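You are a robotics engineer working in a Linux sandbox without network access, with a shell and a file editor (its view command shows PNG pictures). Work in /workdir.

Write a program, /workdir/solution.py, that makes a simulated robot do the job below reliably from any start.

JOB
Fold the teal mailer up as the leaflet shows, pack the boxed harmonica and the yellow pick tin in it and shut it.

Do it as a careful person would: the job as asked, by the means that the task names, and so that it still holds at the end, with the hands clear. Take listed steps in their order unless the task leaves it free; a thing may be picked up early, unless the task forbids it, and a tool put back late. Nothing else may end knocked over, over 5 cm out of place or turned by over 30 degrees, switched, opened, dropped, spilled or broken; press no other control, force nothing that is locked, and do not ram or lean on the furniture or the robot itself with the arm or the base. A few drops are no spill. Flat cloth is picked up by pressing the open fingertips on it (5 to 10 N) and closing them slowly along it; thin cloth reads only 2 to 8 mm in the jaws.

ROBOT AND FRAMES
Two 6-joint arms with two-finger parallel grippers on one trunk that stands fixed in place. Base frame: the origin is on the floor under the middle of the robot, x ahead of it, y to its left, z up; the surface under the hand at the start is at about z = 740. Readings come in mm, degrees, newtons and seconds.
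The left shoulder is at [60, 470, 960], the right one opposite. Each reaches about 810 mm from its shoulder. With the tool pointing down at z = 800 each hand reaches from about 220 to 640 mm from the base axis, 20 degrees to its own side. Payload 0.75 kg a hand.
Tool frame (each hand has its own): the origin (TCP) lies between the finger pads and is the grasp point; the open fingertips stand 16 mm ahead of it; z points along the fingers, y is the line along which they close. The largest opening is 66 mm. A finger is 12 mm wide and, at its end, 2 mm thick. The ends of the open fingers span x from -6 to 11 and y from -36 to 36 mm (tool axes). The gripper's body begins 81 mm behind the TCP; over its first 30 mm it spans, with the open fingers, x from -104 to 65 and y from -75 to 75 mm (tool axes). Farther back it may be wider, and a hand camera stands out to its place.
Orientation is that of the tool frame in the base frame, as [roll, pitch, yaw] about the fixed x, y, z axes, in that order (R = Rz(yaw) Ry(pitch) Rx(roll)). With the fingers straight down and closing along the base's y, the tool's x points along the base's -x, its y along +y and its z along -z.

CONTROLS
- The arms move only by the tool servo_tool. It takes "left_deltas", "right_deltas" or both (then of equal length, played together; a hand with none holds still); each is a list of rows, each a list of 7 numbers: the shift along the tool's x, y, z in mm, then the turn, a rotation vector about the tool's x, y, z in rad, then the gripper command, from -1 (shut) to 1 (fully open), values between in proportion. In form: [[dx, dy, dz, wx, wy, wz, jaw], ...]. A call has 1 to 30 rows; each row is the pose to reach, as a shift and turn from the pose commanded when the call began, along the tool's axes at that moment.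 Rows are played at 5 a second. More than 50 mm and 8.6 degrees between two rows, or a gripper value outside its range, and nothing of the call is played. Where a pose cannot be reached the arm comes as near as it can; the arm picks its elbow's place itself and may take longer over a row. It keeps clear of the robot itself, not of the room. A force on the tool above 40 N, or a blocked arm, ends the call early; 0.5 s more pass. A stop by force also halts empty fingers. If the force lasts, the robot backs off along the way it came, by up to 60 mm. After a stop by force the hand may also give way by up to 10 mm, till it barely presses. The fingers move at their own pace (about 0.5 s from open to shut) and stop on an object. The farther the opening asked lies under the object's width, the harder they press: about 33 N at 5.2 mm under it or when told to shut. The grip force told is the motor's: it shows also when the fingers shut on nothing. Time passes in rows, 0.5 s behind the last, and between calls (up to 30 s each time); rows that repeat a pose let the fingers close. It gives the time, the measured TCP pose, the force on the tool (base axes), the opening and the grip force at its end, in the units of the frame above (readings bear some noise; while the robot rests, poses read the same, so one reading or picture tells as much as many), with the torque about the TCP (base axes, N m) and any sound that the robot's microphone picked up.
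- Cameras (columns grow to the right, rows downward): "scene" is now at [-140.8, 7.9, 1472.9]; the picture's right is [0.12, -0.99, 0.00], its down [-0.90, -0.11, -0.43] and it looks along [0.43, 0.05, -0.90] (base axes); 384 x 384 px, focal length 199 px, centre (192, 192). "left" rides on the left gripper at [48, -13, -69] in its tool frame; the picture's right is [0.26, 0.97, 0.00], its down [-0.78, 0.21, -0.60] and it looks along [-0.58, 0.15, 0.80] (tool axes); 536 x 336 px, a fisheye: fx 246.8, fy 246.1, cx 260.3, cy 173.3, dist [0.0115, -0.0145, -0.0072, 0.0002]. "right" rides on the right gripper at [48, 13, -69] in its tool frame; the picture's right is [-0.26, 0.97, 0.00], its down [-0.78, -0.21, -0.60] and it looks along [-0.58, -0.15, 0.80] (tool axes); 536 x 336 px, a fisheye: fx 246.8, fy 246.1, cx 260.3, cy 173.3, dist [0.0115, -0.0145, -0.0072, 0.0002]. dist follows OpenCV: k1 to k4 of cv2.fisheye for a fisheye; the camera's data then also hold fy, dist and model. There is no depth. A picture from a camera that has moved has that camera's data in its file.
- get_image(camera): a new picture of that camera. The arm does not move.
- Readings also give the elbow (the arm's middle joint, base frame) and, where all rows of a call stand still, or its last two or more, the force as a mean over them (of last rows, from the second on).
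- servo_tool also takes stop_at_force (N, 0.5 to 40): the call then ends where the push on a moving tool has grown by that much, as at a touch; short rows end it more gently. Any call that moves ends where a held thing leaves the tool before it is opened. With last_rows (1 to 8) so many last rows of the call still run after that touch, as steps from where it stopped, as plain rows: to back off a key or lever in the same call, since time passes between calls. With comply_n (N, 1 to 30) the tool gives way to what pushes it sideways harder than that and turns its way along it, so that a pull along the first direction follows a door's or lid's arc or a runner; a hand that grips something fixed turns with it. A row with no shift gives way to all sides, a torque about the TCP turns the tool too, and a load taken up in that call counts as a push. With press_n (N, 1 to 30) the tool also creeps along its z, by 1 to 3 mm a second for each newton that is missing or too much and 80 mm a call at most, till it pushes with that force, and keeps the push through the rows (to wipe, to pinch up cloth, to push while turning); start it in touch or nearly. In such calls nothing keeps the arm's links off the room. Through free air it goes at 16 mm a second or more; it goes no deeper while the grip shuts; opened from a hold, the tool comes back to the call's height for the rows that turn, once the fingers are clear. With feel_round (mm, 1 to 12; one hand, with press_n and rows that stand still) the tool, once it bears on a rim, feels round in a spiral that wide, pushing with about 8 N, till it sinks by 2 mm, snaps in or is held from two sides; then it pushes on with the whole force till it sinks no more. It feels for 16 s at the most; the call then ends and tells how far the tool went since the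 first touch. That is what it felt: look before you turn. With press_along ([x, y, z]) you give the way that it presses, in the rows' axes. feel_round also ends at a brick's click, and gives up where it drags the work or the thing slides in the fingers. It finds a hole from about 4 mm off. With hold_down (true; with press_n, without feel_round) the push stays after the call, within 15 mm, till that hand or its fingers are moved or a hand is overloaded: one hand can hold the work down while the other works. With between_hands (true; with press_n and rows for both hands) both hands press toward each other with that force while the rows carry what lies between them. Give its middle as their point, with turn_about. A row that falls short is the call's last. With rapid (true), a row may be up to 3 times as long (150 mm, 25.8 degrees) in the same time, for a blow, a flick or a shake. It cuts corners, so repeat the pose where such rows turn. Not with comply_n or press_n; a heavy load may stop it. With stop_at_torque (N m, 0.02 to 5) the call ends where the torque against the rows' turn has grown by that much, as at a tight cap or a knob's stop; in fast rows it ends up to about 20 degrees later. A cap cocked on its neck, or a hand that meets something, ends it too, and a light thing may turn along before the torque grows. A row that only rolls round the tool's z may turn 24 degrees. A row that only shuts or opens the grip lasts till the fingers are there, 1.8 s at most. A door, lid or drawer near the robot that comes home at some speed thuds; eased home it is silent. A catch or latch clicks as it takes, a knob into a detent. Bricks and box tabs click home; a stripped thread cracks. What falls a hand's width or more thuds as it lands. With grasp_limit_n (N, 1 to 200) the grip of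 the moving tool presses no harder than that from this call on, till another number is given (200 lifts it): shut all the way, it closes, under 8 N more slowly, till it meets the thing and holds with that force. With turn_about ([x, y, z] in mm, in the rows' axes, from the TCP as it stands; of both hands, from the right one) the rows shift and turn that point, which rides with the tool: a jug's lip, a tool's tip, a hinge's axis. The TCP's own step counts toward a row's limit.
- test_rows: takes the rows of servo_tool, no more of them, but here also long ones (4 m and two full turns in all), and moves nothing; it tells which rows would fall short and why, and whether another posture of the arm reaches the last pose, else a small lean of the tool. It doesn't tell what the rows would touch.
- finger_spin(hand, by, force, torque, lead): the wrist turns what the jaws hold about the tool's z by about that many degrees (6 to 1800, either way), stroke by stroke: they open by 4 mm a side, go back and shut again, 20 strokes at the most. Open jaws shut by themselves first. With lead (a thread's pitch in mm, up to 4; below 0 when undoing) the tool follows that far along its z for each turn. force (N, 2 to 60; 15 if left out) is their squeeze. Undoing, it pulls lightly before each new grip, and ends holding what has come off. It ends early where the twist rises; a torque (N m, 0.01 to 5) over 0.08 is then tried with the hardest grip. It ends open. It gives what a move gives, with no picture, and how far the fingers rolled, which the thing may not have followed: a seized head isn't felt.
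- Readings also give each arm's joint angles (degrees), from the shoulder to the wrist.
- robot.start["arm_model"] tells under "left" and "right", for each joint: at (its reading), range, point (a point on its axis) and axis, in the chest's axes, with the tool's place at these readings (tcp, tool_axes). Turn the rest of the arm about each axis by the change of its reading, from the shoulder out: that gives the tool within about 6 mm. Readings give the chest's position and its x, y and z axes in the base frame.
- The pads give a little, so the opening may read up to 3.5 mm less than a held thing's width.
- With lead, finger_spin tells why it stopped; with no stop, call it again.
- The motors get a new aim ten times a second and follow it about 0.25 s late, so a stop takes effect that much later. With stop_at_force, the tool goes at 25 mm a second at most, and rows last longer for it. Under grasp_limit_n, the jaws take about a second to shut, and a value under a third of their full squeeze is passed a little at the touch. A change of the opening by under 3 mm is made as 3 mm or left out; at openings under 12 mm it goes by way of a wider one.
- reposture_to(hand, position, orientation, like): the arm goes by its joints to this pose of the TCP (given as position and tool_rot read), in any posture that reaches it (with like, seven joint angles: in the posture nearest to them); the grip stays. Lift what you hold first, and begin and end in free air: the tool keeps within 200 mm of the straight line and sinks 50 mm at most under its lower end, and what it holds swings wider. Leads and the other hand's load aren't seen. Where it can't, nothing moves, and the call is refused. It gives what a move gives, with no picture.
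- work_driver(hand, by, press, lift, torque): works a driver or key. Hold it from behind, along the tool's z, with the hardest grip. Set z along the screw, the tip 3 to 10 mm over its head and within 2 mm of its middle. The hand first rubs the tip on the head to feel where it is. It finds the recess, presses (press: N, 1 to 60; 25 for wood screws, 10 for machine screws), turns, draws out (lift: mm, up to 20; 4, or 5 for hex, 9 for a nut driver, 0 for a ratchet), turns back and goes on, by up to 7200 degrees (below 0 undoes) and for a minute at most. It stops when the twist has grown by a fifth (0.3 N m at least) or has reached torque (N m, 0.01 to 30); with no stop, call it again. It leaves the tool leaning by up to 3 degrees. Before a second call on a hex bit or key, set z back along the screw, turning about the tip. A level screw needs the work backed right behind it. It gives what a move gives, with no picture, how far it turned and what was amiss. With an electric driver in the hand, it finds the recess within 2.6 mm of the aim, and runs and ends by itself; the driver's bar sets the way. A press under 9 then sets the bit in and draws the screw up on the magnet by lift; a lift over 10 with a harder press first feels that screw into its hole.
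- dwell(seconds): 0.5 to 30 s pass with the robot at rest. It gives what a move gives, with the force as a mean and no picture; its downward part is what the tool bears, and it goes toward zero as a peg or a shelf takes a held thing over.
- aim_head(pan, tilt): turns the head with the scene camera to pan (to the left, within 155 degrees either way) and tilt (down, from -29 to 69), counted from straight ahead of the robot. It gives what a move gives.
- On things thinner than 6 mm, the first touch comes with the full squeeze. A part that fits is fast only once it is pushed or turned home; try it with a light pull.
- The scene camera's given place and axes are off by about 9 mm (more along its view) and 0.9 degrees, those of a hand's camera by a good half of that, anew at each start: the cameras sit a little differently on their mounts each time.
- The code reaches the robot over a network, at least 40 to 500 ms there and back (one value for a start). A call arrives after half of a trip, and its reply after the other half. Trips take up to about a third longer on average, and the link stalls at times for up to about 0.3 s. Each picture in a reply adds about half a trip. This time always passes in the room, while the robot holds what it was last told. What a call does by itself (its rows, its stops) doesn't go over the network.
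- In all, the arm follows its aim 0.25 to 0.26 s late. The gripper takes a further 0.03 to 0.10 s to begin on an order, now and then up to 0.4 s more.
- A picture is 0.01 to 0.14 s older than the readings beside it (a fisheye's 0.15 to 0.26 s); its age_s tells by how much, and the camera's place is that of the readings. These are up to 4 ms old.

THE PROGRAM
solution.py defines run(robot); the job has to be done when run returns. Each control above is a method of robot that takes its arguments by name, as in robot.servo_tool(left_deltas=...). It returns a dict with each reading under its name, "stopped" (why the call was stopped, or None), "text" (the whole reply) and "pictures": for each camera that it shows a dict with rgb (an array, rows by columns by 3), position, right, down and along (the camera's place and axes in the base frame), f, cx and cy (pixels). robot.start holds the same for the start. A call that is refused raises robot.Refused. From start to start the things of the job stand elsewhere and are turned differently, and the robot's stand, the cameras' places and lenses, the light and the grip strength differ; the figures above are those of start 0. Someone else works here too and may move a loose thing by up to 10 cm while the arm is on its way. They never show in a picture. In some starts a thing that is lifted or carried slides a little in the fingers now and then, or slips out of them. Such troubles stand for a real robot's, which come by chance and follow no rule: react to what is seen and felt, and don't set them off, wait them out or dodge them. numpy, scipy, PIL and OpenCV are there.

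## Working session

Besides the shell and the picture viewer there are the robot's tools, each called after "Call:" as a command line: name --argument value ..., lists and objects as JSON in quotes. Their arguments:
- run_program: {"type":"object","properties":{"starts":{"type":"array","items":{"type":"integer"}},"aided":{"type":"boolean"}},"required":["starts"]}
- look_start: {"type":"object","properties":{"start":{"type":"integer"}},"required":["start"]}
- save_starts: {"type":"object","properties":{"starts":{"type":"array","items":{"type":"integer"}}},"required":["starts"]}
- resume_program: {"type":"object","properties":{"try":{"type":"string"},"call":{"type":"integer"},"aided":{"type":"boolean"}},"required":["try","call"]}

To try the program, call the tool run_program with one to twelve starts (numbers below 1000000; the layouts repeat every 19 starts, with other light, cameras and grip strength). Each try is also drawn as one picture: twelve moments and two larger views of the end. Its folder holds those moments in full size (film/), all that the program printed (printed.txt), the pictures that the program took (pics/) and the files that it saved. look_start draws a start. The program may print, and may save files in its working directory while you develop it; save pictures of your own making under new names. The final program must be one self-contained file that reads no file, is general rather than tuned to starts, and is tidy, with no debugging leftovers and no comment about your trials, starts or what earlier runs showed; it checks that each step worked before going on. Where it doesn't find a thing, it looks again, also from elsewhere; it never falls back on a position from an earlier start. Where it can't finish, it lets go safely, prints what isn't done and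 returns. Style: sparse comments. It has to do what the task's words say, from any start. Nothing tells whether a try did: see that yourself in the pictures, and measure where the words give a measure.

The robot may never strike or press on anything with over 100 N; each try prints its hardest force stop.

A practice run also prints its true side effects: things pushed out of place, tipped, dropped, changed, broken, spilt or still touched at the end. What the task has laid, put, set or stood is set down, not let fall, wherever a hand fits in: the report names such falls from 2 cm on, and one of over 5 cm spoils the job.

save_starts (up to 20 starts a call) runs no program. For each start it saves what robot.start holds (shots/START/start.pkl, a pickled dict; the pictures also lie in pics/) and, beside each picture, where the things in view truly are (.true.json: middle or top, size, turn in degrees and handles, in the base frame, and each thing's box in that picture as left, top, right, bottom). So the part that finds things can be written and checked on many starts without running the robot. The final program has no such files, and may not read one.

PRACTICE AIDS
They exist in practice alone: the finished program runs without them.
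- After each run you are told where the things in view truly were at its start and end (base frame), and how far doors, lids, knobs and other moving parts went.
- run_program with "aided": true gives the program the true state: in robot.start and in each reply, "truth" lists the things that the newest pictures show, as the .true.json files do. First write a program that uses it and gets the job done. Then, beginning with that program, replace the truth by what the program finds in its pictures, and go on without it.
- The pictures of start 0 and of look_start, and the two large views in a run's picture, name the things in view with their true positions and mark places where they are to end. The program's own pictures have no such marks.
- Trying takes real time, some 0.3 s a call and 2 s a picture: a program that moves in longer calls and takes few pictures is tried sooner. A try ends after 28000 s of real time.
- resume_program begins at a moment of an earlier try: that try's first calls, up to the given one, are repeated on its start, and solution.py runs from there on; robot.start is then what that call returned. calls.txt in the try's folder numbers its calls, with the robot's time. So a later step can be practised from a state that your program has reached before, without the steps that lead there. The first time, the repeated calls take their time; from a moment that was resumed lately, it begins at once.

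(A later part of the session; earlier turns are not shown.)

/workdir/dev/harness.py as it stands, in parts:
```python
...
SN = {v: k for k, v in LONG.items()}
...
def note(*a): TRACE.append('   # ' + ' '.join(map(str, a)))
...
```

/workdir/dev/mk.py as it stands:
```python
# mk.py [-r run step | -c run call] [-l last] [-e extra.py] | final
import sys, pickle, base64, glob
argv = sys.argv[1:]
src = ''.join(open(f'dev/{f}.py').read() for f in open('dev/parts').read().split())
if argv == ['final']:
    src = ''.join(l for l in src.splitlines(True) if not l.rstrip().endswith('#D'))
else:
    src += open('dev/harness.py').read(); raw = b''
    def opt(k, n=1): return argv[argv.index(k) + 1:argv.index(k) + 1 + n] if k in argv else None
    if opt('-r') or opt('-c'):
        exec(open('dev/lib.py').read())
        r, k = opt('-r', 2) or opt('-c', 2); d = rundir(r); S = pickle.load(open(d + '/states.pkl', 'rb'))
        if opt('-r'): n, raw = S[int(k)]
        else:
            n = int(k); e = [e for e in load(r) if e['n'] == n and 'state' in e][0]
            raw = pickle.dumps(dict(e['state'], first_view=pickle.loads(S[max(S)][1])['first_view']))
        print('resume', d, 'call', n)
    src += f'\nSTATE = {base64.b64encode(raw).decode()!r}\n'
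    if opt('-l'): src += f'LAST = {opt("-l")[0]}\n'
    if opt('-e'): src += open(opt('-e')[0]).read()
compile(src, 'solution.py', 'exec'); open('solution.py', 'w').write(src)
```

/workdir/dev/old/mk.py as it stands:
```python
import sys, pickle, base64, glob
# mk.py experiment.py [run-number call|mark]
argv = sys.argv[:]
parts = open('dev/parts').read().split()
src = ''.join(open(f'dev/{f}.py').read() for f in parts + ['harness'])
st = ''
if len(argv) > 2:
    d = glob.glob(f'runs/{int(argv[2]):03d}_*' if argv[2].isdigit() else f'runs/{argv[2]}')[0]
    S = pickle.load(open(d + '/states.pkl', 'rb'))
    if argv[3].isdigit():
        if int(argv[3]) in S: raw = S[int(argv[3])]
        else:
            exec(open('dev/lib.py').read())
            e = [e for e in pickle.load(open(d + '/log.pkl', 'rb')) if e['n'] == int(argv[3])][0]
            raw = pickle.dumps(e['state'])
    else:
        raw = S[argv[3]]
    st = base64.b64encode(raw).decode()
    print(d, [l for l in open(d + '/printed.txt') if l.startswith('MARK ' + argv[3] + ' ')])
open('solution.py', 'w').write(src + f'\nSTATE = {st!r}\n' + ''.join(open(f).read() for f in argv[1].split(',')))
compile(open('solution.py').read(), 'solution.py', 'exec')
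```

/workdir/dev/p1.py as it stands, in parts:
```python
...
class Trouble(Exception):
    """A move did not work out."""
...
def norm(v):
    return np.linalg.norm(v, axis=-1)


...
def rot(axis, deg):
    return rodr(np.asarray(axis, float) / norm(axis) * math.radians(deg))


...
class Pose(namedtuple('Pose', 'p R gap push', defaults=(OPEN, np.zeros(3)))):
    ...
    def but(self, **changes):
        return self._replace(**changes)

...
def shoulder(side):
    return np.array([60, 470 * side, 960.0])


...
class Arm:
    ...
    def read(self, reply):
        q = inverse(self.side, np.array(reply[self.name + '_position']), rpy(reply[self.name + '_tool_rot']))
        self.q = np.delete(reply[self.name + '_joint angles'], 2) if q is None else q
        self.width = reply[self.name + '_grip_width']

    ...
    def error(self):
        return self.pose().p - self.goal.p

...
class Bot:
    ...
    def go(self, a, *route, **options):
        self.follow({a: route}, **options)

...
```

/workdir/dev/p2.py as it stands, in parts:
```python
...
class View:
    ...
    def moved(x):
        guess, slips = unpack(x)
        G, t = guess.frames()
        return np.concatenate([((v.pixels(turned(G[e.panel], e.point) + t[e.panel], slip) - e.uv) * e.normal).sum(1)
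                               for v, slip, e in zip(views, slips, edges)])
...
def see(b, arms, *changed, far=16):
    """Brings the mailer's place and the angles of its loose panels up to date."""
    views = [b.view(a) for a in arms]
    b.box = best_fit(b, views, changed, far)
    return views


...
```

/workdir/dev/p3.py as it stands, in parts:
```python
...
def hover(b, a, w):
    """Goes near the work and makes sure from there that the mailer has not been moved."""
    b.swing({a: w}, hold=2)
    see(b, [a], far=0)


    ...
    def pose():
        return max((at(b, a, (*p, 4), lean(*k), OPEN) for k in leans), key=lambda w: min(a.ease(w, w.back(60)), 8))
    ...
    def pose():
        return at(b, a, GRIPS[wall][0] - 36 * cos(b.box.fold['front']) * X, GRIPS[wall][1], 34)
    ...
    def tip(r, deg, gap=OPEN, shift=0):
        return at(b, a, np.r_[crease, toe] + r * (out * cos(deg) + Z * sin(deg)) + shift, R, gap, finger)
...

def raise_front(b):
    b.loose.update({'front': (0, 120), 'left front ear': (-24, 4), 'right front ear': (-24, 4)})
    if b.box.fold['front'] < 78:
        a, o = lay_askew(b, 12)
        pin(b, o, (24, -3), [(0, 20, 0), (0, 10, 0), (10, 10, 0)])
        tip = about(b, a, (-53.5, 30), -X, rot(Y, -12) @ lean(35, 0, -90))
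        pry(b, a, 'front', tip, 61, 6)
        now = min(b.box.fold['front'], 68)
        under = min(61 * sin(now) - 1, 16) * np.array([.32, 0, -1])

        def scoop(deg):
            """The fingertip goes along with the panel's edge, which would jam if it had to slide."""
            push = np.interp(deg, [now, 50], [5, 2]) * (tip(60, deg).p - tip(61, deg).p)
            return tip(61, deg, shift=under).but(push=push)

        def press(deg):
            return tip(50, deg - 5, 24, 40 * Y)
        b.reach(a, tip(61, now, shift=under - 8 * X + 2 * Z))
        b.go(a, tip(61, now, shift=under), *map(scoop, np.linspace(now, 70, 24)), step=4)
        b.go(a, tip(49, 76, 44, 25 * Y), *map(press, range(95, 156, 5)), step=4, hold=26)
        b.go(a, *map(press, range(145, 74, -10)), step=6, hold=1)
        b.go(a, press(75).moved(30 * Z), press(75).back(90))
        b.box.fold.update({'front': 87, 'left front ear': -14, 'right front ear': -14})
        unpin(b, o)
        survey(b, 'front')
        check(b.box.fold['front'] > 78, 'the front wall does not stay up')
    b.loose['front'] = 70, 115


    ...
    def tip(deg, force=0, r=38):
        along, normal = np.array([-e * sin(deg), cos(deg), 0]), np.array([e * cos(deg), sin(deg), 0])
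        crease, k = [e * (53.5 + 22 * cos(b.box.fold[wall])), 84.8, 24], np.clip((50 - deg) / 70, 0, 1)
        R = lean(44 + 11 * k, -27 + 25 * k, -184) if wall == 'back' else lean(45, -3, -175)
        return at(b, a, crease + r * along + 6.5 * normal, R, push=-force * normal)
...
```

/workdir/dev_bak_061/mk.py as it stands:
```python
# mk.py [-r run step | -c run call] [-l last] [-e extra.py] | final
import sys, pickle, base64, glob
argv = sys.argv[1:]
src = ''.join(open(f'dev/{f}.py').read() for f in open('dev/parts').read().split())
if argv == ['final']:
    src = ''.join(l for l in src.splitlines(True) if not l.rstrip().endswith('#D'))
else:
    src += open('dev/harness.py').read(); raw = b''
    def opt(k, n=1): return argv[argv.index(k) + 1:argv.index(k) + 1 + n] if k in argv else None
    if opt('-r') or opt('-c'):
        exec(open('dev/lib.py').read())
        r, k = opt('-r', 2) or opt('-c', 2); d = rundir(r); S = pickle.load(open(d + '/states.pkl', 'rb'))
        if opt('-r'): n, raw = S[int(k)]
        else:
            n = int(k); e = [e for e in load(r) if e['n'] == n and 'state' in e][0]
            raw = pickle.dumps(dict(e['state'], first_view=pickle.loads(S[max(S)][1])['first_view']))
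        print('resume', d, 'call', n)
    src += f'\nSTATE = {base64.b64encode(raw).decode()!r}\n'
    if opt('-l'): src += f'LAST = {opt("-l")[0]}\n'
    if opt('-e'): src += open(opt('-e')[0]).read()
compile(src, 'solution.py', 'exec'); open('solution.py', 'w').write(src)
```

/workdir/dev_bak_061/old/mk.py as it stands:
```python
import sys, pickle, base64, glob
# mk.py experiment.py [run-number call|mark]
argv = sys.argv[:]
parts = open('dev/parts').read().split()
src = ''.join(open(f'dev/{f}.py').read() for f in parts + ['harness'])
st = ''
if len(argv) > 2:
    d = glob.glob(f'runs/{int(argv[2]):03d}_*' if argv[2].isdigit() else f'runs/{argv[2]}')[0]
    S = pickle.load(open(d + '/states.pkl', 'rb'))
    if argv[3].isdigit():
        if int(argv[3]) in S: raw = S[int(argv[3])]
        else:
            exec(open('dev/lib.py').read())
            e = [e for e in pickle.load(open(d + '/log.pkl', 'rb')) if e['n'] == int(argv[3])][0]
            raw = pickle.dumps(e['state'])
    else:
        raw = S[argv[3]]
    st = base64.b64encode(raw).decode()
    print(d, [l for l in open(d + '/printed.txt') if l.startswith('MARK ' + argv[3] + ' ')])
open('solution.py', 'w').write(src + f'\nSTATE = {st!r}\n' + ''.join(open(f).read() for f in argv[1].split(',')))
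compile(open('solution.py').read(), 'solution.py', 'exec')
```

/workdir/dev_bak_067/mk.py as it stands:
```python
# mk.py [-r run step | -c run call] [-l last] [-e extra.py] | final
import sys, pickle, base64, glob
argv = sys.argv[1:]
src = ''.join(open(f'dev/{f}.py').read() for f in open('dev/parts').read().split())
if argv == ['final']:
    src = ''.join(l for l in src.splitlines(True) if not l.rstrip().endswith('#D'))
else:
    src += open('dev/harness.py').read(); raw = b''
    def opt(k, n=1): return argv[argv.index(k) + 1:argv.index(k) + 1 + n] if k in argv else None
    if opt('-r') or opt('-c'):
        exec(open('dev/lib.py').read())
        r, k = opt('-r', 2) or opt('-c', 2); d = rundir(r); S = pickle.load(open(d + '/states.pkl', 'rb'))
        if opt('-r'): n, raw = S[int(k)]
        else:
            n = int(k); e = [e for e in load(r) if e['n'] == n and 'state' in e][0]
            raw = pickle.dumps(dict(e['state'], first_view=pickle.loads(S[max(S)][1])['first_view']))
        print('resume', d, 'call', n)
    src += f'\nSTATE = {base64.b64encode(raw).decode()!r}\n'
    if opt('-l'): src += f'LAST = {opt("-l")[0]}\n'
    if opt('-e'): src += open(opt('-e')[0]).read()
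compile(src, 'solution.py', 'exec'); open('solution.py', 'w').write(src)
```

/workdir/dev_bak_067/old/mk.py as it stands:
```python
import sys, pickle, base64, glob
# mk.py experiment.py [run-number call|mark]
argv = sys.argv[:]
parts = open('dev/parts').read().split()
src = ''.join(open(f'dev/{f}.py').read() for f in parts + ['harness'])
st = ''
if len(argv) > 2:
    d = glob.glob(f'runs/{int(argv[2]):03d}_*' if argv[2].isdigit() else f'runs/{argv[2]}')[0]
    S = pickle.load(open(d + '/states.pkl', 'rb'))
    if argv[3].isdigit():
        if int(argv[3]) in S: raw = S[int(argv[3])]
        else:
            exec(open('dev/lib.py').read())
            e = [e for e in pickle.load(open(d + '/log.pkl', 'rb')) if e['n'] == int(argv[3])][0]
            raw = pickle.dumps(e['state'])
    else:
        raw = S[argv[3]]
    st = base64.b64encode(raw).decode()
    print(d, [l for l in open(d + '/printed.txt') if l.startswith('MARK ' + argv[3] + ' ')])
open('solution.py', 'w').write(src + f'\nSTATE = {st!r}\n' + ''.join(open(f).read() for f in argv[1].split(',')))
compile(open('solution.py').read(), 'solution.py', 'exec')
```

Call:
run_program --starts '[45,39,38]' --aided true

```text
start 45: the program ran to its end; ended at 335 s after 167 calls; force stops 0; side effects: none; picture: runs/070_start45/film.png
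truly, at the start (base frame, mm): teal mailer middle [336.0, -39.0, 741.0], turned -121.0 degrees; boxed harmonica middle [434.0, 366.0, 750.0], turned 48.0 degrees; teal mailer inside top [340.0, -41.0, 743.0], turned -121.0 degrees; yellow pick tin middle [335.0, -280.0, 748.0], turned -90.0 degrees; teal mailer left front ear middle [322.0, 96.0, 741.0], turned to -0.0 degrees (shut 90.0, open 0.0); teal mailer right back ear middle [351.0, -175.0, 741.0], turned to 0.0 degrees (shut 90.0, open 0.0); teal mailer right outer wall middle [275.0, -141.0, 741.0], turned to -0.0 degrees (shut 90.0, open 0.0); teal mailer right wall top middle [257.0, -170.0, 741.0], turned to 0.0 degrees (shut 90.0, open 0.0); teal mailer left outer wall middle [398.0, 63.0, 741.0], turned to -0.0 degrees (shut 90.0, open 0.0); teal mailer left wall top middle [415.0, 92.0, 741.0], turned to 0.0 degrees (shut 90.0, open 0.0); teal mailer left inner wall middle [433.0, 120.0, 741.0], turned to 0.0 degrees (shut 90.0, open 0.0); teal mailer back wall middle [408.0, -83.0, 741.0], turned to -0.0 degrees (shut 90.0, open 0.0); teal mailer right inner wall middle [240.0, -198.0, 741.0], turned to 0.0 degrees (shut 90.0, open 0.0); teal mailer right lid wing middle [428.0, -210.0, 741.0], turned to 0.0 degrees (shut 90.0, open 0.0); teal mailer right front ear middle [210.0, -89.0, 741.0], turned to -0.0 degrees (shut 90.0, open 0.0); teal mailer front wall middle [265.0, 4.0, 741.0], turned to 0.0 degrees (shut 90.0, open 0.0)
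truly, at the end (base frame, mm): teal mailer middle [387.0, 35.0, 741.0], turned -92.0 degrees; boxed harmonica middle [434.0, 366.0, 750.0], turned 48.0 degrees; teal mailer inside top [391.0, 35.0, 743.0], turned -92.0 degrees; yellow pick tin middle [335.0, -280.0, 748.0], turned -90.0 degrees; teal mailer left lid wing middle [454.0, 132.0, 854.0], turned to 0.0 degrees (shut 90.0, open 0.0); teal mailer left inner wall middle [392.0, 221.0, 742.0], turned to 0.1 degrees (shut 90.0, open 0.0); teal mailer left front ear middle [328.0, 144.0, 770.0], turned to -16.9 degrees (shut 90.0, open 0.0); teal mailer left wall top middle [391.0, 188.0, 742.0], turned to 0.1 degrees (shut 90.0, open 0.0); teal mailer left outer wall middle [390.0, 154.0, 742.0], turned to 0.0 degrees (shut 90.0, open 0.0); teal mailer left back ear middle [450.0, 141.0, 770.0], turned to -9.4 degrees (shut 90.0, open 0.0); teal mailer right lid wing middle [448.0, -66.0, 854.0], turned to 0.0 degrees (shut 90.0, open 0.0); teal mailer right inner wall middle [381.0, -151.0, 743.0], turned to 0.1 degrees (shut 90.0, open 0.0); teal mailer tuck flap middle [459.0, 33.0, 932.0], turned to 0.0 degrees (shut 90.0, open 0.0); teal mailer right wall top middle [382.0, -118.0, 742.0], turned to 0.6 degrees (shut 90.0, open 0.0); teal mailer right front ear middle [321.0, -71.0, 770.0], turned to -16.9 degrees (shut 90.0, open 0.0); teal mailer lid middle [451.0, 33.0, 854.0], turned to 0.0 degrees (shut 90.0, open 0.0)
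truly, parts that move: teal mailer left front ear turns from 90 (shut) to 0 (open) degrees: -0 at the start, -35.9 to -0 on the way, -16.9 at the end; teal mailer right back ear turns from 90 (shut) to 0 (open) degrees: 0 at the start, -32 to 54.8 on the way, 3 at the end; teal mailer right outer wall turns from 90 (shut) to 0 (open) degrees: -0 at the start, -0 to 2.7 on the way, 0.5 at the end; teal mailer right wall top turns from 90 (shut) to 0 (open) degrees: 0 at the start, 0 to 0.6 on the way, 0.6 at the end; teal mailer left outer wall turns from 90 (shut) to 0 (open) degrees: -0 at the start, -0 to 0.1 on the way, 0 at the end; teal mailer left wall top turns from 90 (shut) to 0 (open) degrees: 0 at the start, 0 to 0.1 on the way, 0.1 at the end; teal mailer left inner wall turns from 90 (shut) to 0 (open) degrees: 0 at the start, 0 to 0.1 on the way, 0.1 at the end; teal mailer back wall turns from 90 (shut) to 0 (open) degrees: -0 at the start, -0 to 146.1 on the way, 84.3 at the end
front floor 10.4/2.0/1[0] -2.8/4.4 -2.8/4.6 -2.7/4.7 -2.7/4.7 -2.6/4.7 -2.6/4.8 -2.1/4.9 -2.1/5.0 -1.9/5.1 -1.9/5.2 -1.8/5.1 -1.4/5.1 -0.6/5.2 2.9/4.2 A 0.7/2.0/3[-0] B 0.2/2.4/3[-0] C -2.6/5.8/3[3] D -11.3/35.2/3[32] E 13.0/44.4/0[11]
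right  floor 10.2/-0.1/-1[0] -3.8/2.2 -3.8/2.4 -3.8/2.5 -3.6/2.6 -3.5/2.7 -3.2/2.7 1.0/1.8 3.0/0.7 3.7/0.0 A -0.7/-0.0/1[-0] B -4.4/0.4/1[0] C -5.8/1.3/1[1] D -25.3/41.5/2[55] E 13.0/46.5/-1[25]
END

start 39: the program ran to its end; ended at 274 s after 192 calls; force stops 0; side effects: fan box is still touched; picture: runs/070_start39/film.png
truly, at the start (base frame, mm): teal mailer middle [297.0, -37.0, 741.0], turned -82.0 degrees; boxed harmonica middle [413.0, 382.0, 750.0], turned 81.0 degrees; teal mailer inside top [301.0, -36.0, 743.0], turned -82.0 degrees; yellow pick tin middle [335.0, -280.0, 748.0], turned -90.0 degrees; teal mailer left inner wall middle [271.0, 148.0, 741.0], turned to 0.0 degrees (shut 90.0, open 0.0); teal mailer left wall top middle [276.0, 115.0, 741.0], turned to 0.0 degrees (shut 90.0, open 0.0); teal mailer left back ear middle [364.0, 82.0, 741.0], turned to 0.0 degrees (shut 90.0, open 0.0); teal mailer left outer wall middle [280.0, 81.0, 741.0], turned to -0.0 degrees (shut 90.0, open 0.0); teal mailer left lid wing middle [448.0, 86.0, 741.0], turned to 0.0 degrees (shut 90.0, open 0.0); teal mailer right front ear middle [231.0, -156.0, 741.0], turned to -0.0 degrees (shut 90.0, open 0.0); teal mailer right outer wall middle [314.0, -154.0, 741.0], turned to -0.0 degrees (shut 90.0, open 0.0); teal mailer left front ear middle [200.0, 59.0, 741.0], turned to -0.0 degrees (shut 90.0, open 0.0); teal mailer front wall middle [215.0, -49.0, 741.0], turned to 0.0 degrees (shut 90.0, open 0.0); teal mailer right wall top middle [319.0, -188.0, 741.0], turned to 0.0 degrees (shut 90.0, open 0.0); teal mailer back wall middle [381.0, -25.0, 741.0], turned to -0.0 degrees (shut 90.0, open 0.0); teal mailer right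 inner wall middle [324.0, -221.0, 741.0], turned to 0.0 degrees (shut 90.0, open 0.0)
truly, at the end (base frame, mm): teal mailer middle [348.0, -24.0, 741.0], turned -42.0 degrees; boxed harmonica middle [413.0, 382.0, 750.0], turned 81.0 degrees; teal mailer inside top [351.0, -21.0, 743.0], turned -42.0 degrees; yellow pick tin middle [335.0, -280.0, 748.0], turned -90.0 degrees; teal mailer back wall middle [405.0, 38.0, 741.0], turned to 0.0 degrees (shut 90.0, open 0.0); teal mailer front wall middle [292.0, -86.0, 742.0], turned to -0.0 degrees (shut 90.0, open 0.0); teal mailer right front ear middle [373.0, -158.0, 742.0], turned to 0.0 degrees (shut 90.0, open 0.0); teal mailer right back ear middle [484.0, -36.0, 742.0], turned to 0.0 degrees (shut 90.0, open 0.0); teal mailer right outer wall middle [436.0, -104.0, 741.0], turned to 0.0 degrees (shut 90.0, open 0.0); teal mailer left back ear middle [324.0, 110.0, 741.0], turned to 0.0 degrees (shut 90.0, open 0.0); teal mailer left outer wall middle [260.0, 56.0, 741.0], turned to 0.0 degrees (shut 90.0, open 0.0); teal mailer lid middle [460.0, 99.0, 741.0], turned to -0.0 degrees (shut 90.0, open 0.0); teal mailer right wall top middle [461.0, -127.0, 742.0], turned to -0.0 degrees (shut 90.0, open 0.0); teal mailer left wall top middle [235.0, 79.0, 742.0], turned to -0.0 degrees (shut 90.0, open 0.0); teal mailer left front ear middle [212.0, -12.0, 742.0], turned to 0.0 degrees (shut 90.0, open 0.0); teal mailer right lid wing middle [534.0, 32.0, 741.0], turned to -0.0 degrees (shut 90.0, open 0.0)
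truly, parts that move: teal mailer left inner wall turns from 90 (shut) to 0 (open) degrees: 0 at the start, 0 to 0 on the way, -0 at the end; teal mailer left wall top turns from 90 (shut) to 0 (open) degrees: 0 at the start, 0 to 0 on the way, -0 at the end; teal mailer left back ear turns from 90 (shut) to 0 (open) degrees: 0 at the start, 0 to 0 on the way, 0 at the end; teal mailer left outer wall turns from 90 (shut) to 0 (open) degrees: -0 at the start, -0 to -0 on the way, 0 at the end; teal mailer left lid wing turns from 90 (shut) to 0 (open) degrees: 0 at the start, 0 to 0 on the way, 0 at the end; teal mailer right front ear turns from 90 (shut) to 0 (open) degrees: -0 at the start, -0 to -0 on the way, 0 at the end; teal mailer right outer wall turns from 90 (shut) to 0 (open) degrees: -0 at the start, -0 to -0 on the way, 0 at the end; teal mailer left front ear turns from 90 (shut) to 0 (open) degrees: -0 at the start, -0 to -0 on the way, 0 at the end
front floor 9.3/2.3/1[0] -3.0/4.3 -2.9/4.5 -2.9/4.5 -2.9/4.6 -2.9/4.6 -2.6/4.7 -2.6/4.8 -2.6/4.7 -2.5/5.0 -1.4/5.2 -0.7/5.3 0.0/5.2 1.3/5.1 7.1/2.5 A -5.8/8.4/1[-0] B -15.7/13.4/-1[-0] C -15.4/16.9/-2[-0] D -21.5/42.1/-2[-0] E 13.2/44.8/-0[-0]
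front floor 11.2/2.0/0[-0] -3.3/4.4 -3.3/4.6 -3.1/4.8 -3.1/4.8 -3.1/4.8 -2.9/4.7 -2.7/4.8 -2.7/4.8 -2.5/5.0 -1.9/5.2 -1.2/5.1 -0.2/5.1 1.4/5.3 7.2/2.5 A -6.9/9.2/-1[-0] B -15.0/13.5/-1[-0] C -15.0/16.9/-2[-0] D -21.2/42.6/-3[-0] E 13.3/44.6/0[-0]
front floor 9.2/2.2/2[-0] -3.7/4.6 -3.6/4.8 -3.5/5.0 -3.4/5.1 -3.3/5.1 -3.3/5.0 -3.1/5.2 -3.0/5.2 -2.5/5.3 -1.8/5.4 -1.4/5.6 0.3/5.6 0.6/5.5 2.4/5.1 A -7.7/12.1/2[-0] B -17.6/16.7/2[-0] C -18.3/20.2/1[-0] D -24.6/45.1/1[-0] E 13.8/44.3/1[-0]
front floor 11.1/2.3/2[-0] -3.0/4.4 -3.0/4.7 -3.0/4.7 -2.9/4.8 -2.8/4.8 -2.6/4.9 -2.3/5.1 -2.4/5.1 -2.3/5.3 -1.3/5.5 -0.5/5.4 0.3/5.5 5.8/3.3 7.3/2.6 A -4.9/8.3/0[-0] B -15.3/13.1/-0[-0] C -15.7/18.0/-2[-0] D -21.0/42.6/-1[-0] E 12.9/45.2/0[-0]
Traceback (most recent call last):
  File "solution.py", line 1725, in run
    try: main(b)
         ~~~~^^^
  File "solution.py", line 1721, in main
    if not attempt(b, *steps[b.step]): print('GAVE UP', b.step); return
           ~~~~~~~^^^^^^^^^^^^^^^^^^^
  File "solution.py", line 1634, in attempt
    step(b, *arguments)
    ~~~~^^^^^^^^^^^^^^^
  File "solution.py", line 1095, in raise_front
    pry(b, a, 'front', tip, 61, 6)
    ~~~^^^^^^^^^^^^^^^^^^^^^^^^^^^
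  File "solution.py", line 1763, in pry
    raise KeyError
KeyError

start 38: the program ran to its end; ended at 314 s after 171 calls; force stops 0; side effects: fan box is still touched; picture: runs/070_start38/film.png
truly, at the start (base frame, mm): teal mailer middle [289.0, 1.0, 741.0], turned -73.0 degrees; boxed harmonica middle [397.0, 306.0, 750.0], turned -37.0 degrees; teal mailer inside top [293.0, 2.0, 743.0], turned -73.0 degrees; yellow pick tin middle [335.0, -280.0, 748.0], turned -90.0 degrees; teal mailer right front ear middle [241.0, -127.0, 741.0], turned to -0.0 degrees (shut 90.0, open 0.0); teal mailer left outer wall middle [254.0, 114.0, 741.0], turned to -0.0 degrees (shut 90.0, open 0.0); teal mailer right outer wall middle [323.0, -113.0, 741.0], turned to -0.0 degrees (shut 90.0, open 0.0); teal mailer left wall top middle [244.0, 147.0, 741.0], turned to 0.0 degrees (shut 90.0, open 0.0); teal mailer right wall top middle [333.0, -146.0, 741.0], turned to 0.0 degrees (shut 90.0, open 0.0); teal mailer left back ear middle [336.0, 128.0, 741.0], turned to 0.0 degrees (shut 90.0, open 0.0); teal mailer right inner wall middle [343.0, -178.0, 741.0], turned to 0.0 degrees (shut 90.0, open 0.0); teal mailer left inner wall middle [235.0, 179.0, 741.0], turned to 0.0 degrees (shut 90.0, open 0.0); teal mailer left front ear middle [178.0, 80.0, 741.0], turned to -0.0 degrees (shut 90.0, open 0.0); teal mailer front wall middle [209.0, -24.0, 741.0], turned to 0.0 degrees (shut 90.0, open 0.0); teal mailer back wall middle [369.0, 25.0, 741.0], turned to -0.0 degrees (shut 90.0, open 0.0); teal mailer right back ear middle [399.0, -79.0, 741.0], turned to 0.0 degrees (shut 90.0, open 0.0)
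truly, at the end (base frame, mm): teal mailer middle [349.0, -14.0, 741.0], turned -43.0 degrees; boxed harmonica middle [397.0, 306.0, 750.0], turned -37.0 degrees; teal mailer inside top [352.0, -11.0, 743.0], turned -43.0 degrees; yellow pick tin middle [335.0, -280.0, 748.0], turned -90.0 degrees; teal mailer back wall middle [406.0, 47.0, 741.0], turned to 0.0 degrees (shut 90.0, open 0.0); teal mailer front wall middle [292.0, -76.0, 741.0], turned to -0.0 degrees (shut 90.0, open 0.0); teal mailer right front ear middle [372.0, -149.0, 742.0], turned to 0.0 degrees (shut 90.0, open 0.0); teal mailer right back ear middle [485.0, -28.0, 742.0], turned to 0.0 degrees (shut 90.0, open 0.0); teal mailer right outer wall middle [436.0, -95.0, 741.0], turned to 0.0 degrees (shut 90.0, open 0.0); teal mailer left back ear middle [326.0, 120.0, 742.0], turned to 0.0 degrees (shut 90.0, open 0.0); teal mailer left outer wall middle [262.0, 67.0, 741.0], turned to 0.0 degrees (shut 90.0, open 0.0); teal mailer lid middle [462.0, 108.0, 741.0], turned to -0.0 degrees (shut 90.0, open 0.0); teal mailer right wall top middle [461.0, -118.0, 742.0], turned to -0.0 degrees (shut 90.0, open 0.0); teal mailer left front ear middle [213.0, -1.0, 742.0], turned to 0.0 degrees (shut 90.0, open 0.0); teal mailer left wall top middle [237.0, 90.0, 742.0], turned to -0.0 degrees (shut 90.0, open 0.0); teal mailer right lid wing middle [535.0, 40.0, 741.0], turned to 0.0 degrees (shut 90.0, open 0.0)
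truly, parts that move: teal mailer right front ear turns from 90 (shut) to 0 (open) degrees: -0 at the start, -0 to -0 on the way, 0 at the end; teal mailer left outer wall turns from 90 (shut) to 0 (open) degrees: -0 at the start, -0 to -0 on the way, 0 at the end; teal mailer right outer wall turns from 90 (shut) to 0 (open) degrees: -0 at the start, -0 to -0 on the way, 0 at the end; teal mailer left wall top turns from 90 (shut) to 0 (open) degrees: 0 at the start, 0 to 0 on the way, -0 at the end; teal mailer right wall top turns from 90 (shut) to 0 (open) degrees: 0 at the start, 0 to 0 on the way, -0 at the end; teal mailer left back ear turns from 90 (shut) to 0 (open) degrees: 0 at the start, 0 to 0 on the way, 0 at the end; teal mailer right inner wall turns from 90 (shut) to 0 (open) degrees: 0 at the start, 0 to 0 on the way, -0 at the end; teal mailer left inner wall turns from 90 (shut) to 0 (open) degrees: 0 at the start, 0 to 0 on the way, -0 at the end
front floor 12.1/0.7/-0[0] -6.1/3.1 -5.9/3.4 -5.2/3.4 -4.9/3.6 -5.1/3.8 -4.5/4.1 -2.9/3.6 -1.0/3.5 0.1/3.6 6.3/0.9 A -8.0/7.0/0[-0] B -16.3/11.0/1[-0] C -13.5/14.3/-1[-0] D -24.9/41.8/-1[-0] E 17.5/43.2/1[-0]
front floor 12.1/0.8/0[-0] -4.3/3.6 -4.3/3.8 -4.1/3.8 -4.1/3.8 -3.9/3.8 -3.0/3.7 -1.9/3.6 -1.7/3.6 -0.8/3.8 1.4/3.7 6.5/1.0 A -8.1/7.2/0[-0] B -16.2/11.8/-1[-0] C -15.6/15.9/-2[-0] D -25.6/42.6/-1[-0] E 14.9/43.9/-0[-0]
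front floor 10.7/0.8/1[-0] -5.5/3.2 -5.5/3.6 -5.2/3.6 -5.1/3.6 -3.8/4.0 -2.6/4.0 -1.2/3.8 -0.2/3.8 2.2/3.4 6.6/0.9 A -9.2/8.7/-0[-0] B -15.5/11.5/0[-0] C -13.7/15.6/-2[-0] D -23.7/44.4/-1[-0] E 15.0/45.5/-0[-0]
front floor 12.5/0.6/1[-0] -2.0/3.3 -1.8/3.5 -1.8/3.8 -1.6/3.6 -1.1/3.7 -0.8/3.7 1.0/3.6 5.8/1.4 6.1/1.3 7.3/0.9 A -6.9/6.6/-1[-0] B -15.0/11.4/-2[-0] C -13.8/17.6/-4[-0] D -21.9/45.4/-4[-0] E 16.7/44.8/-2[-0]
Traceback (most recent call last):
  File "solution.py", line 1725, in run
    try: main(b)
         ~~~~^^^
  File "solution.py", line 1721, in main
    if not attempt(b, *steps[b.step]): print('GAVE UP', b.step); return
           ~~~~~~~^^^^^^^^^^^^^^^^^^^
  File "solution.py", line 1634, in attempt
    step(b, *arguments)
    ~~~~^^^^^^^^^^^^^^^
  File "solution.py", line 1095, in raise_front
    pry(b, a, 'front', tip, 61, 6)
    ~~~^^^^^^^^^^^^^^^^^^^^^^^^^^^
  File "solution.py", line 1763, in pry
    raise KeyError
KeyError
```

```bash
cd /workdir && cat > dev/x_pry.py <<'EOF'

def pry(b, a, name, tip, r, enough):
    inward, reach = tip(r - 1, 0).p - tip(r, 0).p, tip(r, 0).p - shoulder(a.side)
    askew = math.degrees(math.atan2(np.cross(inward, reach)[2], inward @ reach))
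    push = 14 * rot(Z, np.clip(.65 * askew, -20, 20)) @ inward
    along = np.cross(Z, inward) * a.side
    hover(b, a, tip(r + 14, 0).moved(45 * Z))
    def tell(tag):
        d = a.pose().p - tip(r, 0).p
        out.append(f'{tag}{-d @ inward:.1f}/{d[2]:.1f}' + (f'/{d @ along:.0f}[{b.T.get(SN[name], 0):.0f}]' if tag else ''))
    def tap(k, floor):
        w = tip(r + k, 0).moved(floor * Z)
        b.go(a, a.goal.but(p=a.pose().p + 5 * Z, push=0 * Z), w.moved(6 * Z), w, w.but(push=-3.5 * Z), step=3, hold=1)
        tell('')
        return (a.pose().p - tip(r, 0).p) @ np.array([-inward, Z]).T
    for _ in range(4):
        if b.box.fold[name] > enough:
            return
        out = []
        b.reach(a, tip(r + 9, 0).moved(6 * Z))
        floor = tap(9, 0)[1]
        for k in range(5, -8, -2):
            if tap(k, floor)[1] > floor + 1: break
        for k in (k + 2, k + 3.5, k + 5):
            k0, z0 = tap(k, floor)
            if z0 < floor + .7: break
        up = z0 * Z
        b.go(a, tip(r + k0 - 4, 0, shift=up).but(push=6.5 * inward - 3.5 * Z), step=1.5, hold=1); tell('A ')
        b.go(a, tip(r + k0 - 4, 0, shift=up).but(push=push - 3 * Z), step=3); tell('B ')
        b.go(a, *[tip(r + k0 - 4, deg, shift=up).but(push=push) for deg in (0, 0, 0, *range(1, 9), *range(10, 31, 2))]); tell('D ')
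        b.go(a, tip(r, 30), tip(r + 14, 30), tip(r + 14, 0).moved(45 * Z), hold=2); tell('E ')
        print(name[:6], *out)
        see(b, [a], name, far=8)
    if b.box.fold[name] > enough: return
    raise KeyError
EOF
python3 dev/mk.py -l 2 -e dev/x_pry.py
```

```text
(no output)
```

Call:
run_program --starts '[45,39,38]' --aided true

```text
start 45: the program ran to its end; ended at 302 s after 130 calls; force stops 0; side effects: none; picture: runs/071_start45/film.png
truly, at the start (base frame, mm): teal mailer middle [336.0, -39.0, 741.0], turned -121.0 degrees; boxed harmonica middle [434.0, 366.0, 750.0], turned 48.0 degrees; teal mailer inside top [340.0, -41.0, 743.0], turned -121.0 degrees; yellow pick tin middle [335.0, -280.0, 748.0], turned -90.0 degrees; teal mailer left front ear middle [322.0, 96.0, 741.0], turned to -0.0 degrees (shut 90.0, open 0.0); teal mailer right back ear middle [351.0, -175.0, 741.0], turned to 0.0 degrees (shut 90.0, open 0.0); teal mailer right outer wall middle [275.0, -141.0, 741.0], turned to -0.0 degrees (shut 90.0, open 0.0); teal mailer right wall top middle [257.0, -170.0, 741.0], turned to 0.0 degrees (shut 90.0, open 0.0); teal mailer left outer wall middle [398.0, 63.0, 741.0], turned to -0.0 degrees (shut 90.0, open 0.0); teal mailer left wall top middle [415.0, 92.0, 741.0], turned to 0.0 degrees (shut 90.0, open 0.0); teal mailer left inner wall middle [433.0, 120.0, 741.0], turned to 0.0 degrees (shut 90.0, open 0.0); teal mailer back wall middle [408.0, -83.0, 741.0], turned to -0.0 degrees (shut 90.0, open 0.0); teal mailer right inner wall middle [240.0, -198.0, 741.0], turned to 0.0 degrees (shut 90.0, open 0.0); teal mailer right lid wing middle [428.0, -210.0, 741.0], turned to 0.0 degrees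 (shut 90.0, open 0.0); teal mailer right front ear middle [210.0, -89.0, 741.0], turned to -0.0 degrees (shut 90.0, open 0.0); teal mailer front wall middle [265.0, 4.0, 741.0], turned to 0.0 degrees (shut 90.0, open 0.0)
truly, at the end (base frame, mm): teal mailer middle [389.0, 36.0, 741.0], turned -93.0 degrees; boxed harmonica middle [434.0, 366.0, 750.0], turned 48.0 degrees; teal mailer inside top [393.0, 36.0, 743.0], turned -93.0 degrees; yellow pick tin middle [335.0, -280.0, 748.0], turned -90.0 degrees; teal mailer left lid wing middle [459.0, 132.0, 854.0], turned to 0.0 degrees (shut 90.0, open 0.0); teal mailer left front ear middle [332.0, 146.0, 770.0], turned to -17.4 degrees (shut 90.0, open 0.0); teal mailer left inner wall middle [398.0, 222.0, 742.0], turned to -0.0 degrees (shut 90.0, open 0.0); teal mailer left wall top middle [396.0, 189.0, 742.0], turned to 0.0 degrees (shut 90.0, open 0.0); teal mailer left outer wall middle [394.0, 155.0, 742.0], turned to 0.1 degrees (shut 90.0, open 0.0); teal mailer right lid wing middle [449.0, -66.0, 854.0], turned to 0.0 degrees (shut 90.0, open 0.0); teal mailer left back ear middle [454.0, 141.0, 770.0], turned to -9.1 degrees (shut 90.0, open 0.0); teal mailer right inner wall middle [380.0, -150.0, 743.0], turned to 0.3 degrees (shut 90.0, open 0.0); teal mailer tuck flap middle [462.0, 33.0, 932.0], turned to 0.0 degrees (shut 90.0, open 0.0); teal mailer right wall top middle [382.0, -117.0, 742.0], turned to 0.5 degrees (shut 90.0, open 0.0); teal mailer lid middle [454.0, 33.0, 854.0], turned to -0.0 degrees (shut 90.0, open 0.0); teal mailer right front ear middle [322.0, -68.0, 770.0], turned to -17.4 degrees (shut 90.0, open 0.0)
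truly, parts that move: teal mailer left front ear turns from 90 (shut) to 0 (open) degrees: -0 at the start, -37 to -0 on the way, -17.4 at the end; teal mailer right back ear turns from 90 (shut) to 0 (open) degrees: 0 at the start, -31.8 to 50.5 on the way, 3.5 at the end; teal mailer right outer wall turns from 90 (shut) to 0 (open) degrees: -0 at the start, -0 to 2.8 on the way, 0.5 at the end; teal mailer right wall top turns from 90 (shut) to 0 (open) degrees: 0 at the start, 0 to 0.5 on the way, 0.5 at the end; teal mailer left outer wall turns from 90 (shut) to 0 (open) degrees: -0 at the start, -0 to 0.1 on the way, 0.1 at the end; teal mailer left wall top turns from 90 (shut) to 0 (open) degrees: 0 at the start, 0 to 0 on the way, 0 at the end; teal mailer left inner wall turns from 90 (shut) to 0 (open) degrees: 0 at the start, 0 to 0 on the way, -0 at the end; teal mailer back wall turns from 90 (shut) to 0 (open) degrees: -0 at the start, -0 to 145.9 on the way, 84.1 at the end
front 8.8/1.9 3.6/1.8 1.5/2.0 -1.1/4.5 -1.1/4.5 -0.4/4.7 4.3/2.0 A 0.4/2.0/2[-0] B -4.4/3.4/2[1] D -14.9/37.9/2[35] E 12.0/45.1/1[12]
right  9.6/-0.3 4.7/-0.2 3.5/-0.4 1.4/-0.3 -0.5/1.4 -0.3/1.4 1.4/-0.3 A -0.6/-0.1/-0[-0] B -2.3/0.2/0[0] D -20.0/38.3/1[49] E 12.5/45.7/-1[21]
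END

start 39: the program ran to its end; ended at 365 s after 175 calls; force stops 0; side effects: none; picture: runs/071_start39/film.png
truly, at the start (base frame, mm): teal mailer middle [297.0, -37.0, 741.0], turned -82.0 degrees; boxed harmonica middle [413.0, 382.0, 750.0], turned 81.0 degrees; teal mailer inside top [301.0, -36.0, 743.0], turned -82.0 degrees; yellow pick tin middle [335.0, -280.0, 748.0], turned -90.0 degrees; teal mailer left inner wall middle [271.0, 148.0, 741.0], turned to 0.0 degrees (shut 90.0, open 0.0); teal mailer left wall top middle [276.0, 115.0, 741.0], turned to 0.0 degrees (shut 90.0, open 0.0); teal mailer left back ear middle [364.0, 82.0, 741.0], turned to 0.0 degrees (shut 90.0, open 0.0); teal mailer left outer wall middle [280.0, 81.0, 741.0], turned to -0.0 degrees (shut 90.0, open 0.0); teal mailer left lid wing middle [448.0, 86.0, 741.0], turned to 0.0 degrees (shut 90.0, open 0.0); teal mailer right front ear middle [231.0, -156.0, 741.0], turned to -0.0 degrees (shut 90.0, open 0.0); teal mailer right outer wall middle [314.0, -154.0, 741.0], turned to -0.0 degrees (shut 90.0, open 0.0); teal mailer left front ear middle [200.0, 59.0, 741.0], turned to -0.0 degrees (shut 90.0, open 0.0); teal mailer front wall middle [215.0, -49.0, 741.0], turned to 0.0 degrees (shut 90.0, open 0.0); teal mailer right wall top middle [319.0, -188.0, 741.0], turned to 0.0 degrees (shut 90.0, open 0.0); teal mailer back wall middle [381.0, -25.0, 741.0], turned to -0.0 degrees (shut 90.0, open 0.0); teal mailer right inner wall middle [324.0, -221.0, 741.0], turned to 0.0 degrees (shut 90.0, open 0.0)
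truly, at the end (base frame, mm): teal mailer middle [397.0, -11.0, 741.0], turned -83.0 degrees; boxed harmonica middle [413.0, 382.0, 750.0], turned 81.0 degrees; teal mailer inside top [400.0, -10.0, 743.0], turned -83.0 degrees; yellow pick tin middle [335.0, -280.0, 748.0], turned -90.0 degrees; teal mailer left lid wing middle [448.0, 95.0, 854.0], turned to 0.0 degrees (shut 90.0, open 0.0); teal mailer right lid wing middle [472.0, -102.0, 854.0], turned to 0.0 degrees (shut 90.0, open 0.0); teal mailer left inner wall middle [374.0, 174.0, 743.0], turned to 0.2 degrees (shut 90.0, open 0.0); teal mailer right front ear middle [349.0, -125.0, 770.0], turned to -13.3 degrees (shut 90.0, open 0.0); teal mailer right inner wall middle [419.0, -196.0, 742.0], turned to -0.0 degrees (shut 90.0, open 0.0); teal mailer right wall top middle [415.0, -163.0, 742.0], turned to -0.0 degrees (shut 90.0, open 0.0); teal mailer left wall top middle [378.0, 141.0, 742.0], turned to 1.1 degrees (shut 90.0, open 0.0); teal mailer left front ear middle [323.0, 89.0, 770.0], turned to -13.3 degrees (shut 90.0, open 0.0); teal mailer left back ear middle [439.0, 104.0, 770.0], turned to 0.2 degrees (shut 90.0, open 0.0); teal mailer right outer wall middle [411.0, -129.0, 742.0], turned to 0.0 degrees (shut 90.0, open 0.0); teal mailer left outer wall middle [382.0, 107.0, 742.0], turned to 0.4 degrees (shut 90.0, open 0.0); teal mailer right back ear middle [469.0, -111.0, 770.0], turned to -10.2 degrees (shut 90.0, open 0.0)
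truly, parts that move: teal mailer left inner wall turns from 90 (shut) to 0 (open) degrees: 0 at the start, 0 to 0.2 on the way, 0.2 at the end; teal mailer left wall top turns from 90 (shut) to 0 (open) degrees: 0 at the start, 0 to 1.1 on the way, 1.1 at the end; teal mailer left back ear turns from 90 (shut) to 0 (open) degrees: 0 at the start, -32.9 to 51.5 on the way, 0.2 at the end; teal mailer left outer wall turns from 90 (shut) to 0 (open) degrees: -0 at the start, -0 to 2.8 on the way, 0.4 at the end; teal mailer left lid wing turns from 90 (shut) to 0 (open) degrees: 0 at the start, 0 to 0 on the way, 0 at the end; teal mailer right front ear turns from 90 (shut) to 0 (open) degrees: -0 at the start, -29 to -0 on the way, -13.3 at the end; teal mailer right outer wall turns from 90 (shut) to 0 (open) degrees: -0 at the start, -0 to -0 on the way, 0 at the end; teal mailer left front ear turns from 90 (shut) to 0 (open) degrees: -0 at the start, -29 to -0 on the way, -13.3 at the end
front 7.5/2.3 5.5/2.2 3.7/2.2 1.0/4.7 1.5/4.6 4.0/2.2 A 1.7/1.9/1[-0] B -2.9/3.0/2[0] D -12.4/35.7/2[33] E 13.3/43.7/0[12]
left b 9.3/1.2 5.5/1.1 4.0/1.0 1.3/1.0 -0.0/2.7 0.8/1.3 A -1.1/1.4/1[-0] B -2.3/1.9/1[0] D -22.8/34.9/2[4] E 13.6/45.5/-1[4]
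left b 9.2/1.2 6.1/1.1 4.3/1.1 2.0/1.2 0.3/1.3 0.1/1.1 -0.3/1.2 -0.6/1.1 -0.3/1.1 A -7.4/4.5/1[15] B -14.0/7.5/3[22] D -22.5/32.5/3[52] E 14.1/44.8/-1[23]
END

start 38: the program ran to its end; ended at 451 s after 183 calls; force stops 0; side effects: none; picture: runs/071_start38/film.png
truly, at the start (base frame, mm): teal mailer middle [289.0, 1.0, 741.0], turned -73.0 degrees; boxed harmonica middle [397.0, 306.0, 750.0], turned -37.0 degrees; teal mailer inside top [293.0, 2.0, 743.0], turned -73.0 degrees; yellow pick tin middle [335.0, -280.0, 748.0], turned -90.0 degrees; teal mailer right front ear middle [241.0, -127.0, 741.0], turned to -0.0 degrees (shut 90.0, open 0.0); teal mailer left outer wall middle [254.0, 114.0, 741.0], turned to -0.0 degrees (shut 90.0, open 0.0); teal mailer right outer wall middle [323.0, -113.0, 741.0], turned to -0.0 degrees (shut 90.0, open 0.0); teal mailer left wall top middle [244.0, 147.0, 741.0], turned to 0.0 degrees (shut 90.0, open 0.0); teal mailer right wall top middle [333.0, -146.0, 741.0], turned to 0.0 degrees (shut 90.0, open 0.0); teal mailer left back ear middle [336.0, 128.0, 741.0], turned to 0.0 degrees (shut 90.0, open 0.0); teal mailer right inner wall middle [343.0, -178.0, 741.0], turned to 0.0 degrees (shut 90.0, open 0.0); teal mailer left inner wall middle [235.0, 179.0, 741.0], turned to 0.0 degrees (shut 90.0, open 0.0); teal mailer left front ear middle [178.0, 80.0, 741.0], turned to -0.0 degrees (shut 90.0, open 0.0); teal mailer front wall middle [209.0, -24.0, 741.0], turned to 0.0 degrees (shut 90.0, open 0.0); teal mailer back wall middle [369.0, 25.0, 741.0], turned to -0.0 degrees (shut 90.0, open 0.0); teal mailer right back ear middle [399.0, -79.0, 741.0], turned to 0.0 degrees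 (shut 90.0, open 0.0)
truly, at the end (base frame, mm): teal mailer middle [398.0, -5.0, 741.0], turned -82.0 degrees; boxed harmonica middle [414.0, 325.0, 750.0], turned -21.0 degrees; teal mailer inside top [402.0, -5.0, 743.0], turned -82.0 degrees; yellow pick tin middle [335.0, -280.0, 748.0], turned -90.0 degrees; teal mailer left lid wing middle [448.0, 102.0, 854.0], turned to 0.0 degrees (shut 90.0, open 0.0); teal mailer left inner wall middle [372.0, 179.0, 743.0], turned to 0.3 degrees (shut 90.0, open 0.0); teal mailer right lid wing middle [475.0, -95.0, 854.0], turned to 0.0 degrees (shut 90.0, open 0.0); teal mailer right front ear middle [352.0, -120.0, 770.0], turned to -12.9 degrees (shut 90.0, open 0.0); teal mailer right inner wall middle [423.0, -190.0, 742.0], turned to -0.0 degrees (shut 90.0, open 0.0); teal mailer left wall top middle [377.0, 146.0, 742.0], turned to 1.1 degrees (shut 90.0, open 0.0); teal mailer right wall top middle [419.0, -157.0, 742.0], turned to 0.1 degrees (shut 90.0, open 0.0); teal mailer left front ear middle [323.0, 93.0, 770.0], turned to -12.9 degrees (shut 90.0, open 0.0); teal mailer left back ear middle [438.0, 110.0, 771.0], turned to 1.9 degrees (shut 90.0, open 0.0); teal mailer left outer wall middle [382.0, 113.0, 742.0], turned to 0.6 degrees (shut 90.0, open 0.0); teal mailer right outer wall middle [414.0, -123.0, 742.0], turned to 0.0 degrees (shut 90.0, open 0.0); teal mailer right back ear middle [472.0, -104.0, 770.0], turned to -9.3 degrees (shut 90.0, open 0.0)
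truly, parts that move: teal mailer right front ear turns from 90 (shut) to 0 (open) degrees: -0 at the start, -27.9 to -0 on the way, -12.9 at the end; teal mailer left outer wall turns from 90 (shut) to 0 (open) degrees: -0 at the start, -0 to 2.8 on the way, 0.6 at the end; teal mailer right outer wall turns from 90 (shut) to 0 (open) degrees: -0 at the start, -0 to 0.2 on the way, 0 at the end; teal mailer left wall top turns from 90 (shut) to 0 (open) degrees: 0 at the start, 0 to 1.9 on the way, 1.1 at the end; teal mailer right wall top turns from 90 (shut) to 0 (open) degrees: 0 at the start, 0 to 0.1 on the way, 0.1 at the end; teal mailer left back ear turns from 90 (shut) to 0 (open) degrees: 0 at the start, -31.8 to 54.3 on the way, 1.9 at the end; teal mailer right inner wall turns from 90 (shut) to 0 (open) degrees: 0 at the start, 0 to 0 on the way, -0 at the end; teal mailer left inner wall turns from 90 (shut) to 0 (open) degrees: 0 at the start, 0 to 0.3 on the way, 0.3 at the end
front 7.0/0.8 5.9/0.8 3.5/1.1 1.2/2.8 0.3/3.4 2.9/1.0 A 1.0/0.5/2[-0] B -5.1/2.4/4[1] D -25.5/43.4/3[3] E 13.7/45.0/1[3]
front 8.2/0.8 4.8/0.9 3.7/0.8 0.4/3.1 3.6/0.7 A 1.2/0.9/2[3] B 0.8/1.1/2[3] D -19.0/41.2/3[44] E 15.2/45.5/0[19]
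left b 7.9/0.8 7.3/0.6 5.3/0.8 3.3/0.8 0.0/0.9 -1.6/2.4 -1.5/2.5 -0.9/2.3 -0.7/2.5 A -1.6/0.9/2[-0] B -6.2/2.6/5[2] D -24.8/35.2/6[5] E 11.8/45.7/0[5]
left b 9.5/0.8 5.3/0.7 3.9/0.8 1.6/0.4 0.0/0.5 -2.0/0.7 -4.5/0.5 -6.0/0.8 -6.5/0.8 A -12.8/1.0/2[16] B -20.8/5.2/6[26] D -28.9/28.2/5[54] E 14.0/44.0/0[25]
END
```

```bash
cd /workdir && python3 - <<'EOF'
s = open('dev/p3.py').read()
i, j = s.index('def pry('), s.index('def raise_front(')
new = '''def feel_edge(b, a, tip, r):
    """Taps along the table until the fingertip meets the card, and sets it down just short of there."""
    def tap(r, floor):
        w = tip(r, 0, shift=floor * Z)
        b.go(a, tip(r + 5, 0, shift=(floor + 6) * Z), w.moved(5 * Z), w, w.but(push=-3.5 * Z), step=3, hold=1)
        note('tap', r, np.round(a.error(), 1))  #D
        return a.error()
    b.reach(a, tip(r + 14, 0).moved(6 * Z))
    floor = tap(r + 9, 0)[2]
    for edge in range(r + 5, r - 7, -2):
        off = tap(edge, floor)
        if off[2] > 1 or norm(off) > 4:
            break
    tap(edge + 2, floor)


def pry(b, a, name, tip, r, enough):
    """Bends a flat panel off the table by the friction of a fingertip on its cut edge."""
    inward, reach = tip(r - 1, 0).p - tip(r, 0).p, tip(r, 0).p - shoulder(a.side)
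    askew = math.degrees(math.atan2(np.cross(inward, reach)[2], inward @ reach))
    # The arm is stiff along its reach, and only a push near that line keeps the finger from skidding.
    push = 14 * rot(Z, np.clip(.65 * askew, -20, 20)) @ inward
    hover(b, a, tip(r + 14, 0).moved(45 * Z))
    for _ in range(6):
        feel_edge(b, a, tip, r)
        shift = a.pose().p - tip(r + 4, 0).p
        w = tip(r, 0, shift=shift)
        b.go(a, w.but(push=6.5 * inward - 3.5 * Z), step=1.5, hold=1)
        b.go(a, w.but(push=push - 3 * Z))
        b.go(a, *[tip(r, deg, shift=shift).but(push=push) for deg in (0, 0, 0, *range(1, 9), *range(10, 31, 2))])
        b.go(a, tip(r, 30), tip(r + 14, 30), tip(r + 14, 0).moved(45 * Z), hold=2)
        see(b, [a], name, far=8)
        print('pried', name, round(b.box.fold[name]))  #D
        if b.box.fold[name] > enough:
            return
    raise Trouble(f'the {name} panel does not come off the table')


'''
s = s[:i] + new + s[j:]
s = s.replace("        pry(b, a, 'front', tip, 61, 6)\n", "        if b.box.fold['front'] < 6:\n            pry(b, a, 'front', tip, 61, 6)\n")
open('dev/p3.py', 'w').write(s)
EOF
grep -n "pry(" dev/p3.py
```

```text
180:def pry(b, a, name, tip, r, enough):
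209:            pry(b, a, 'front', tip, 61, 6)
262:        pry(b, a, ear, tip, 49, 12)
```

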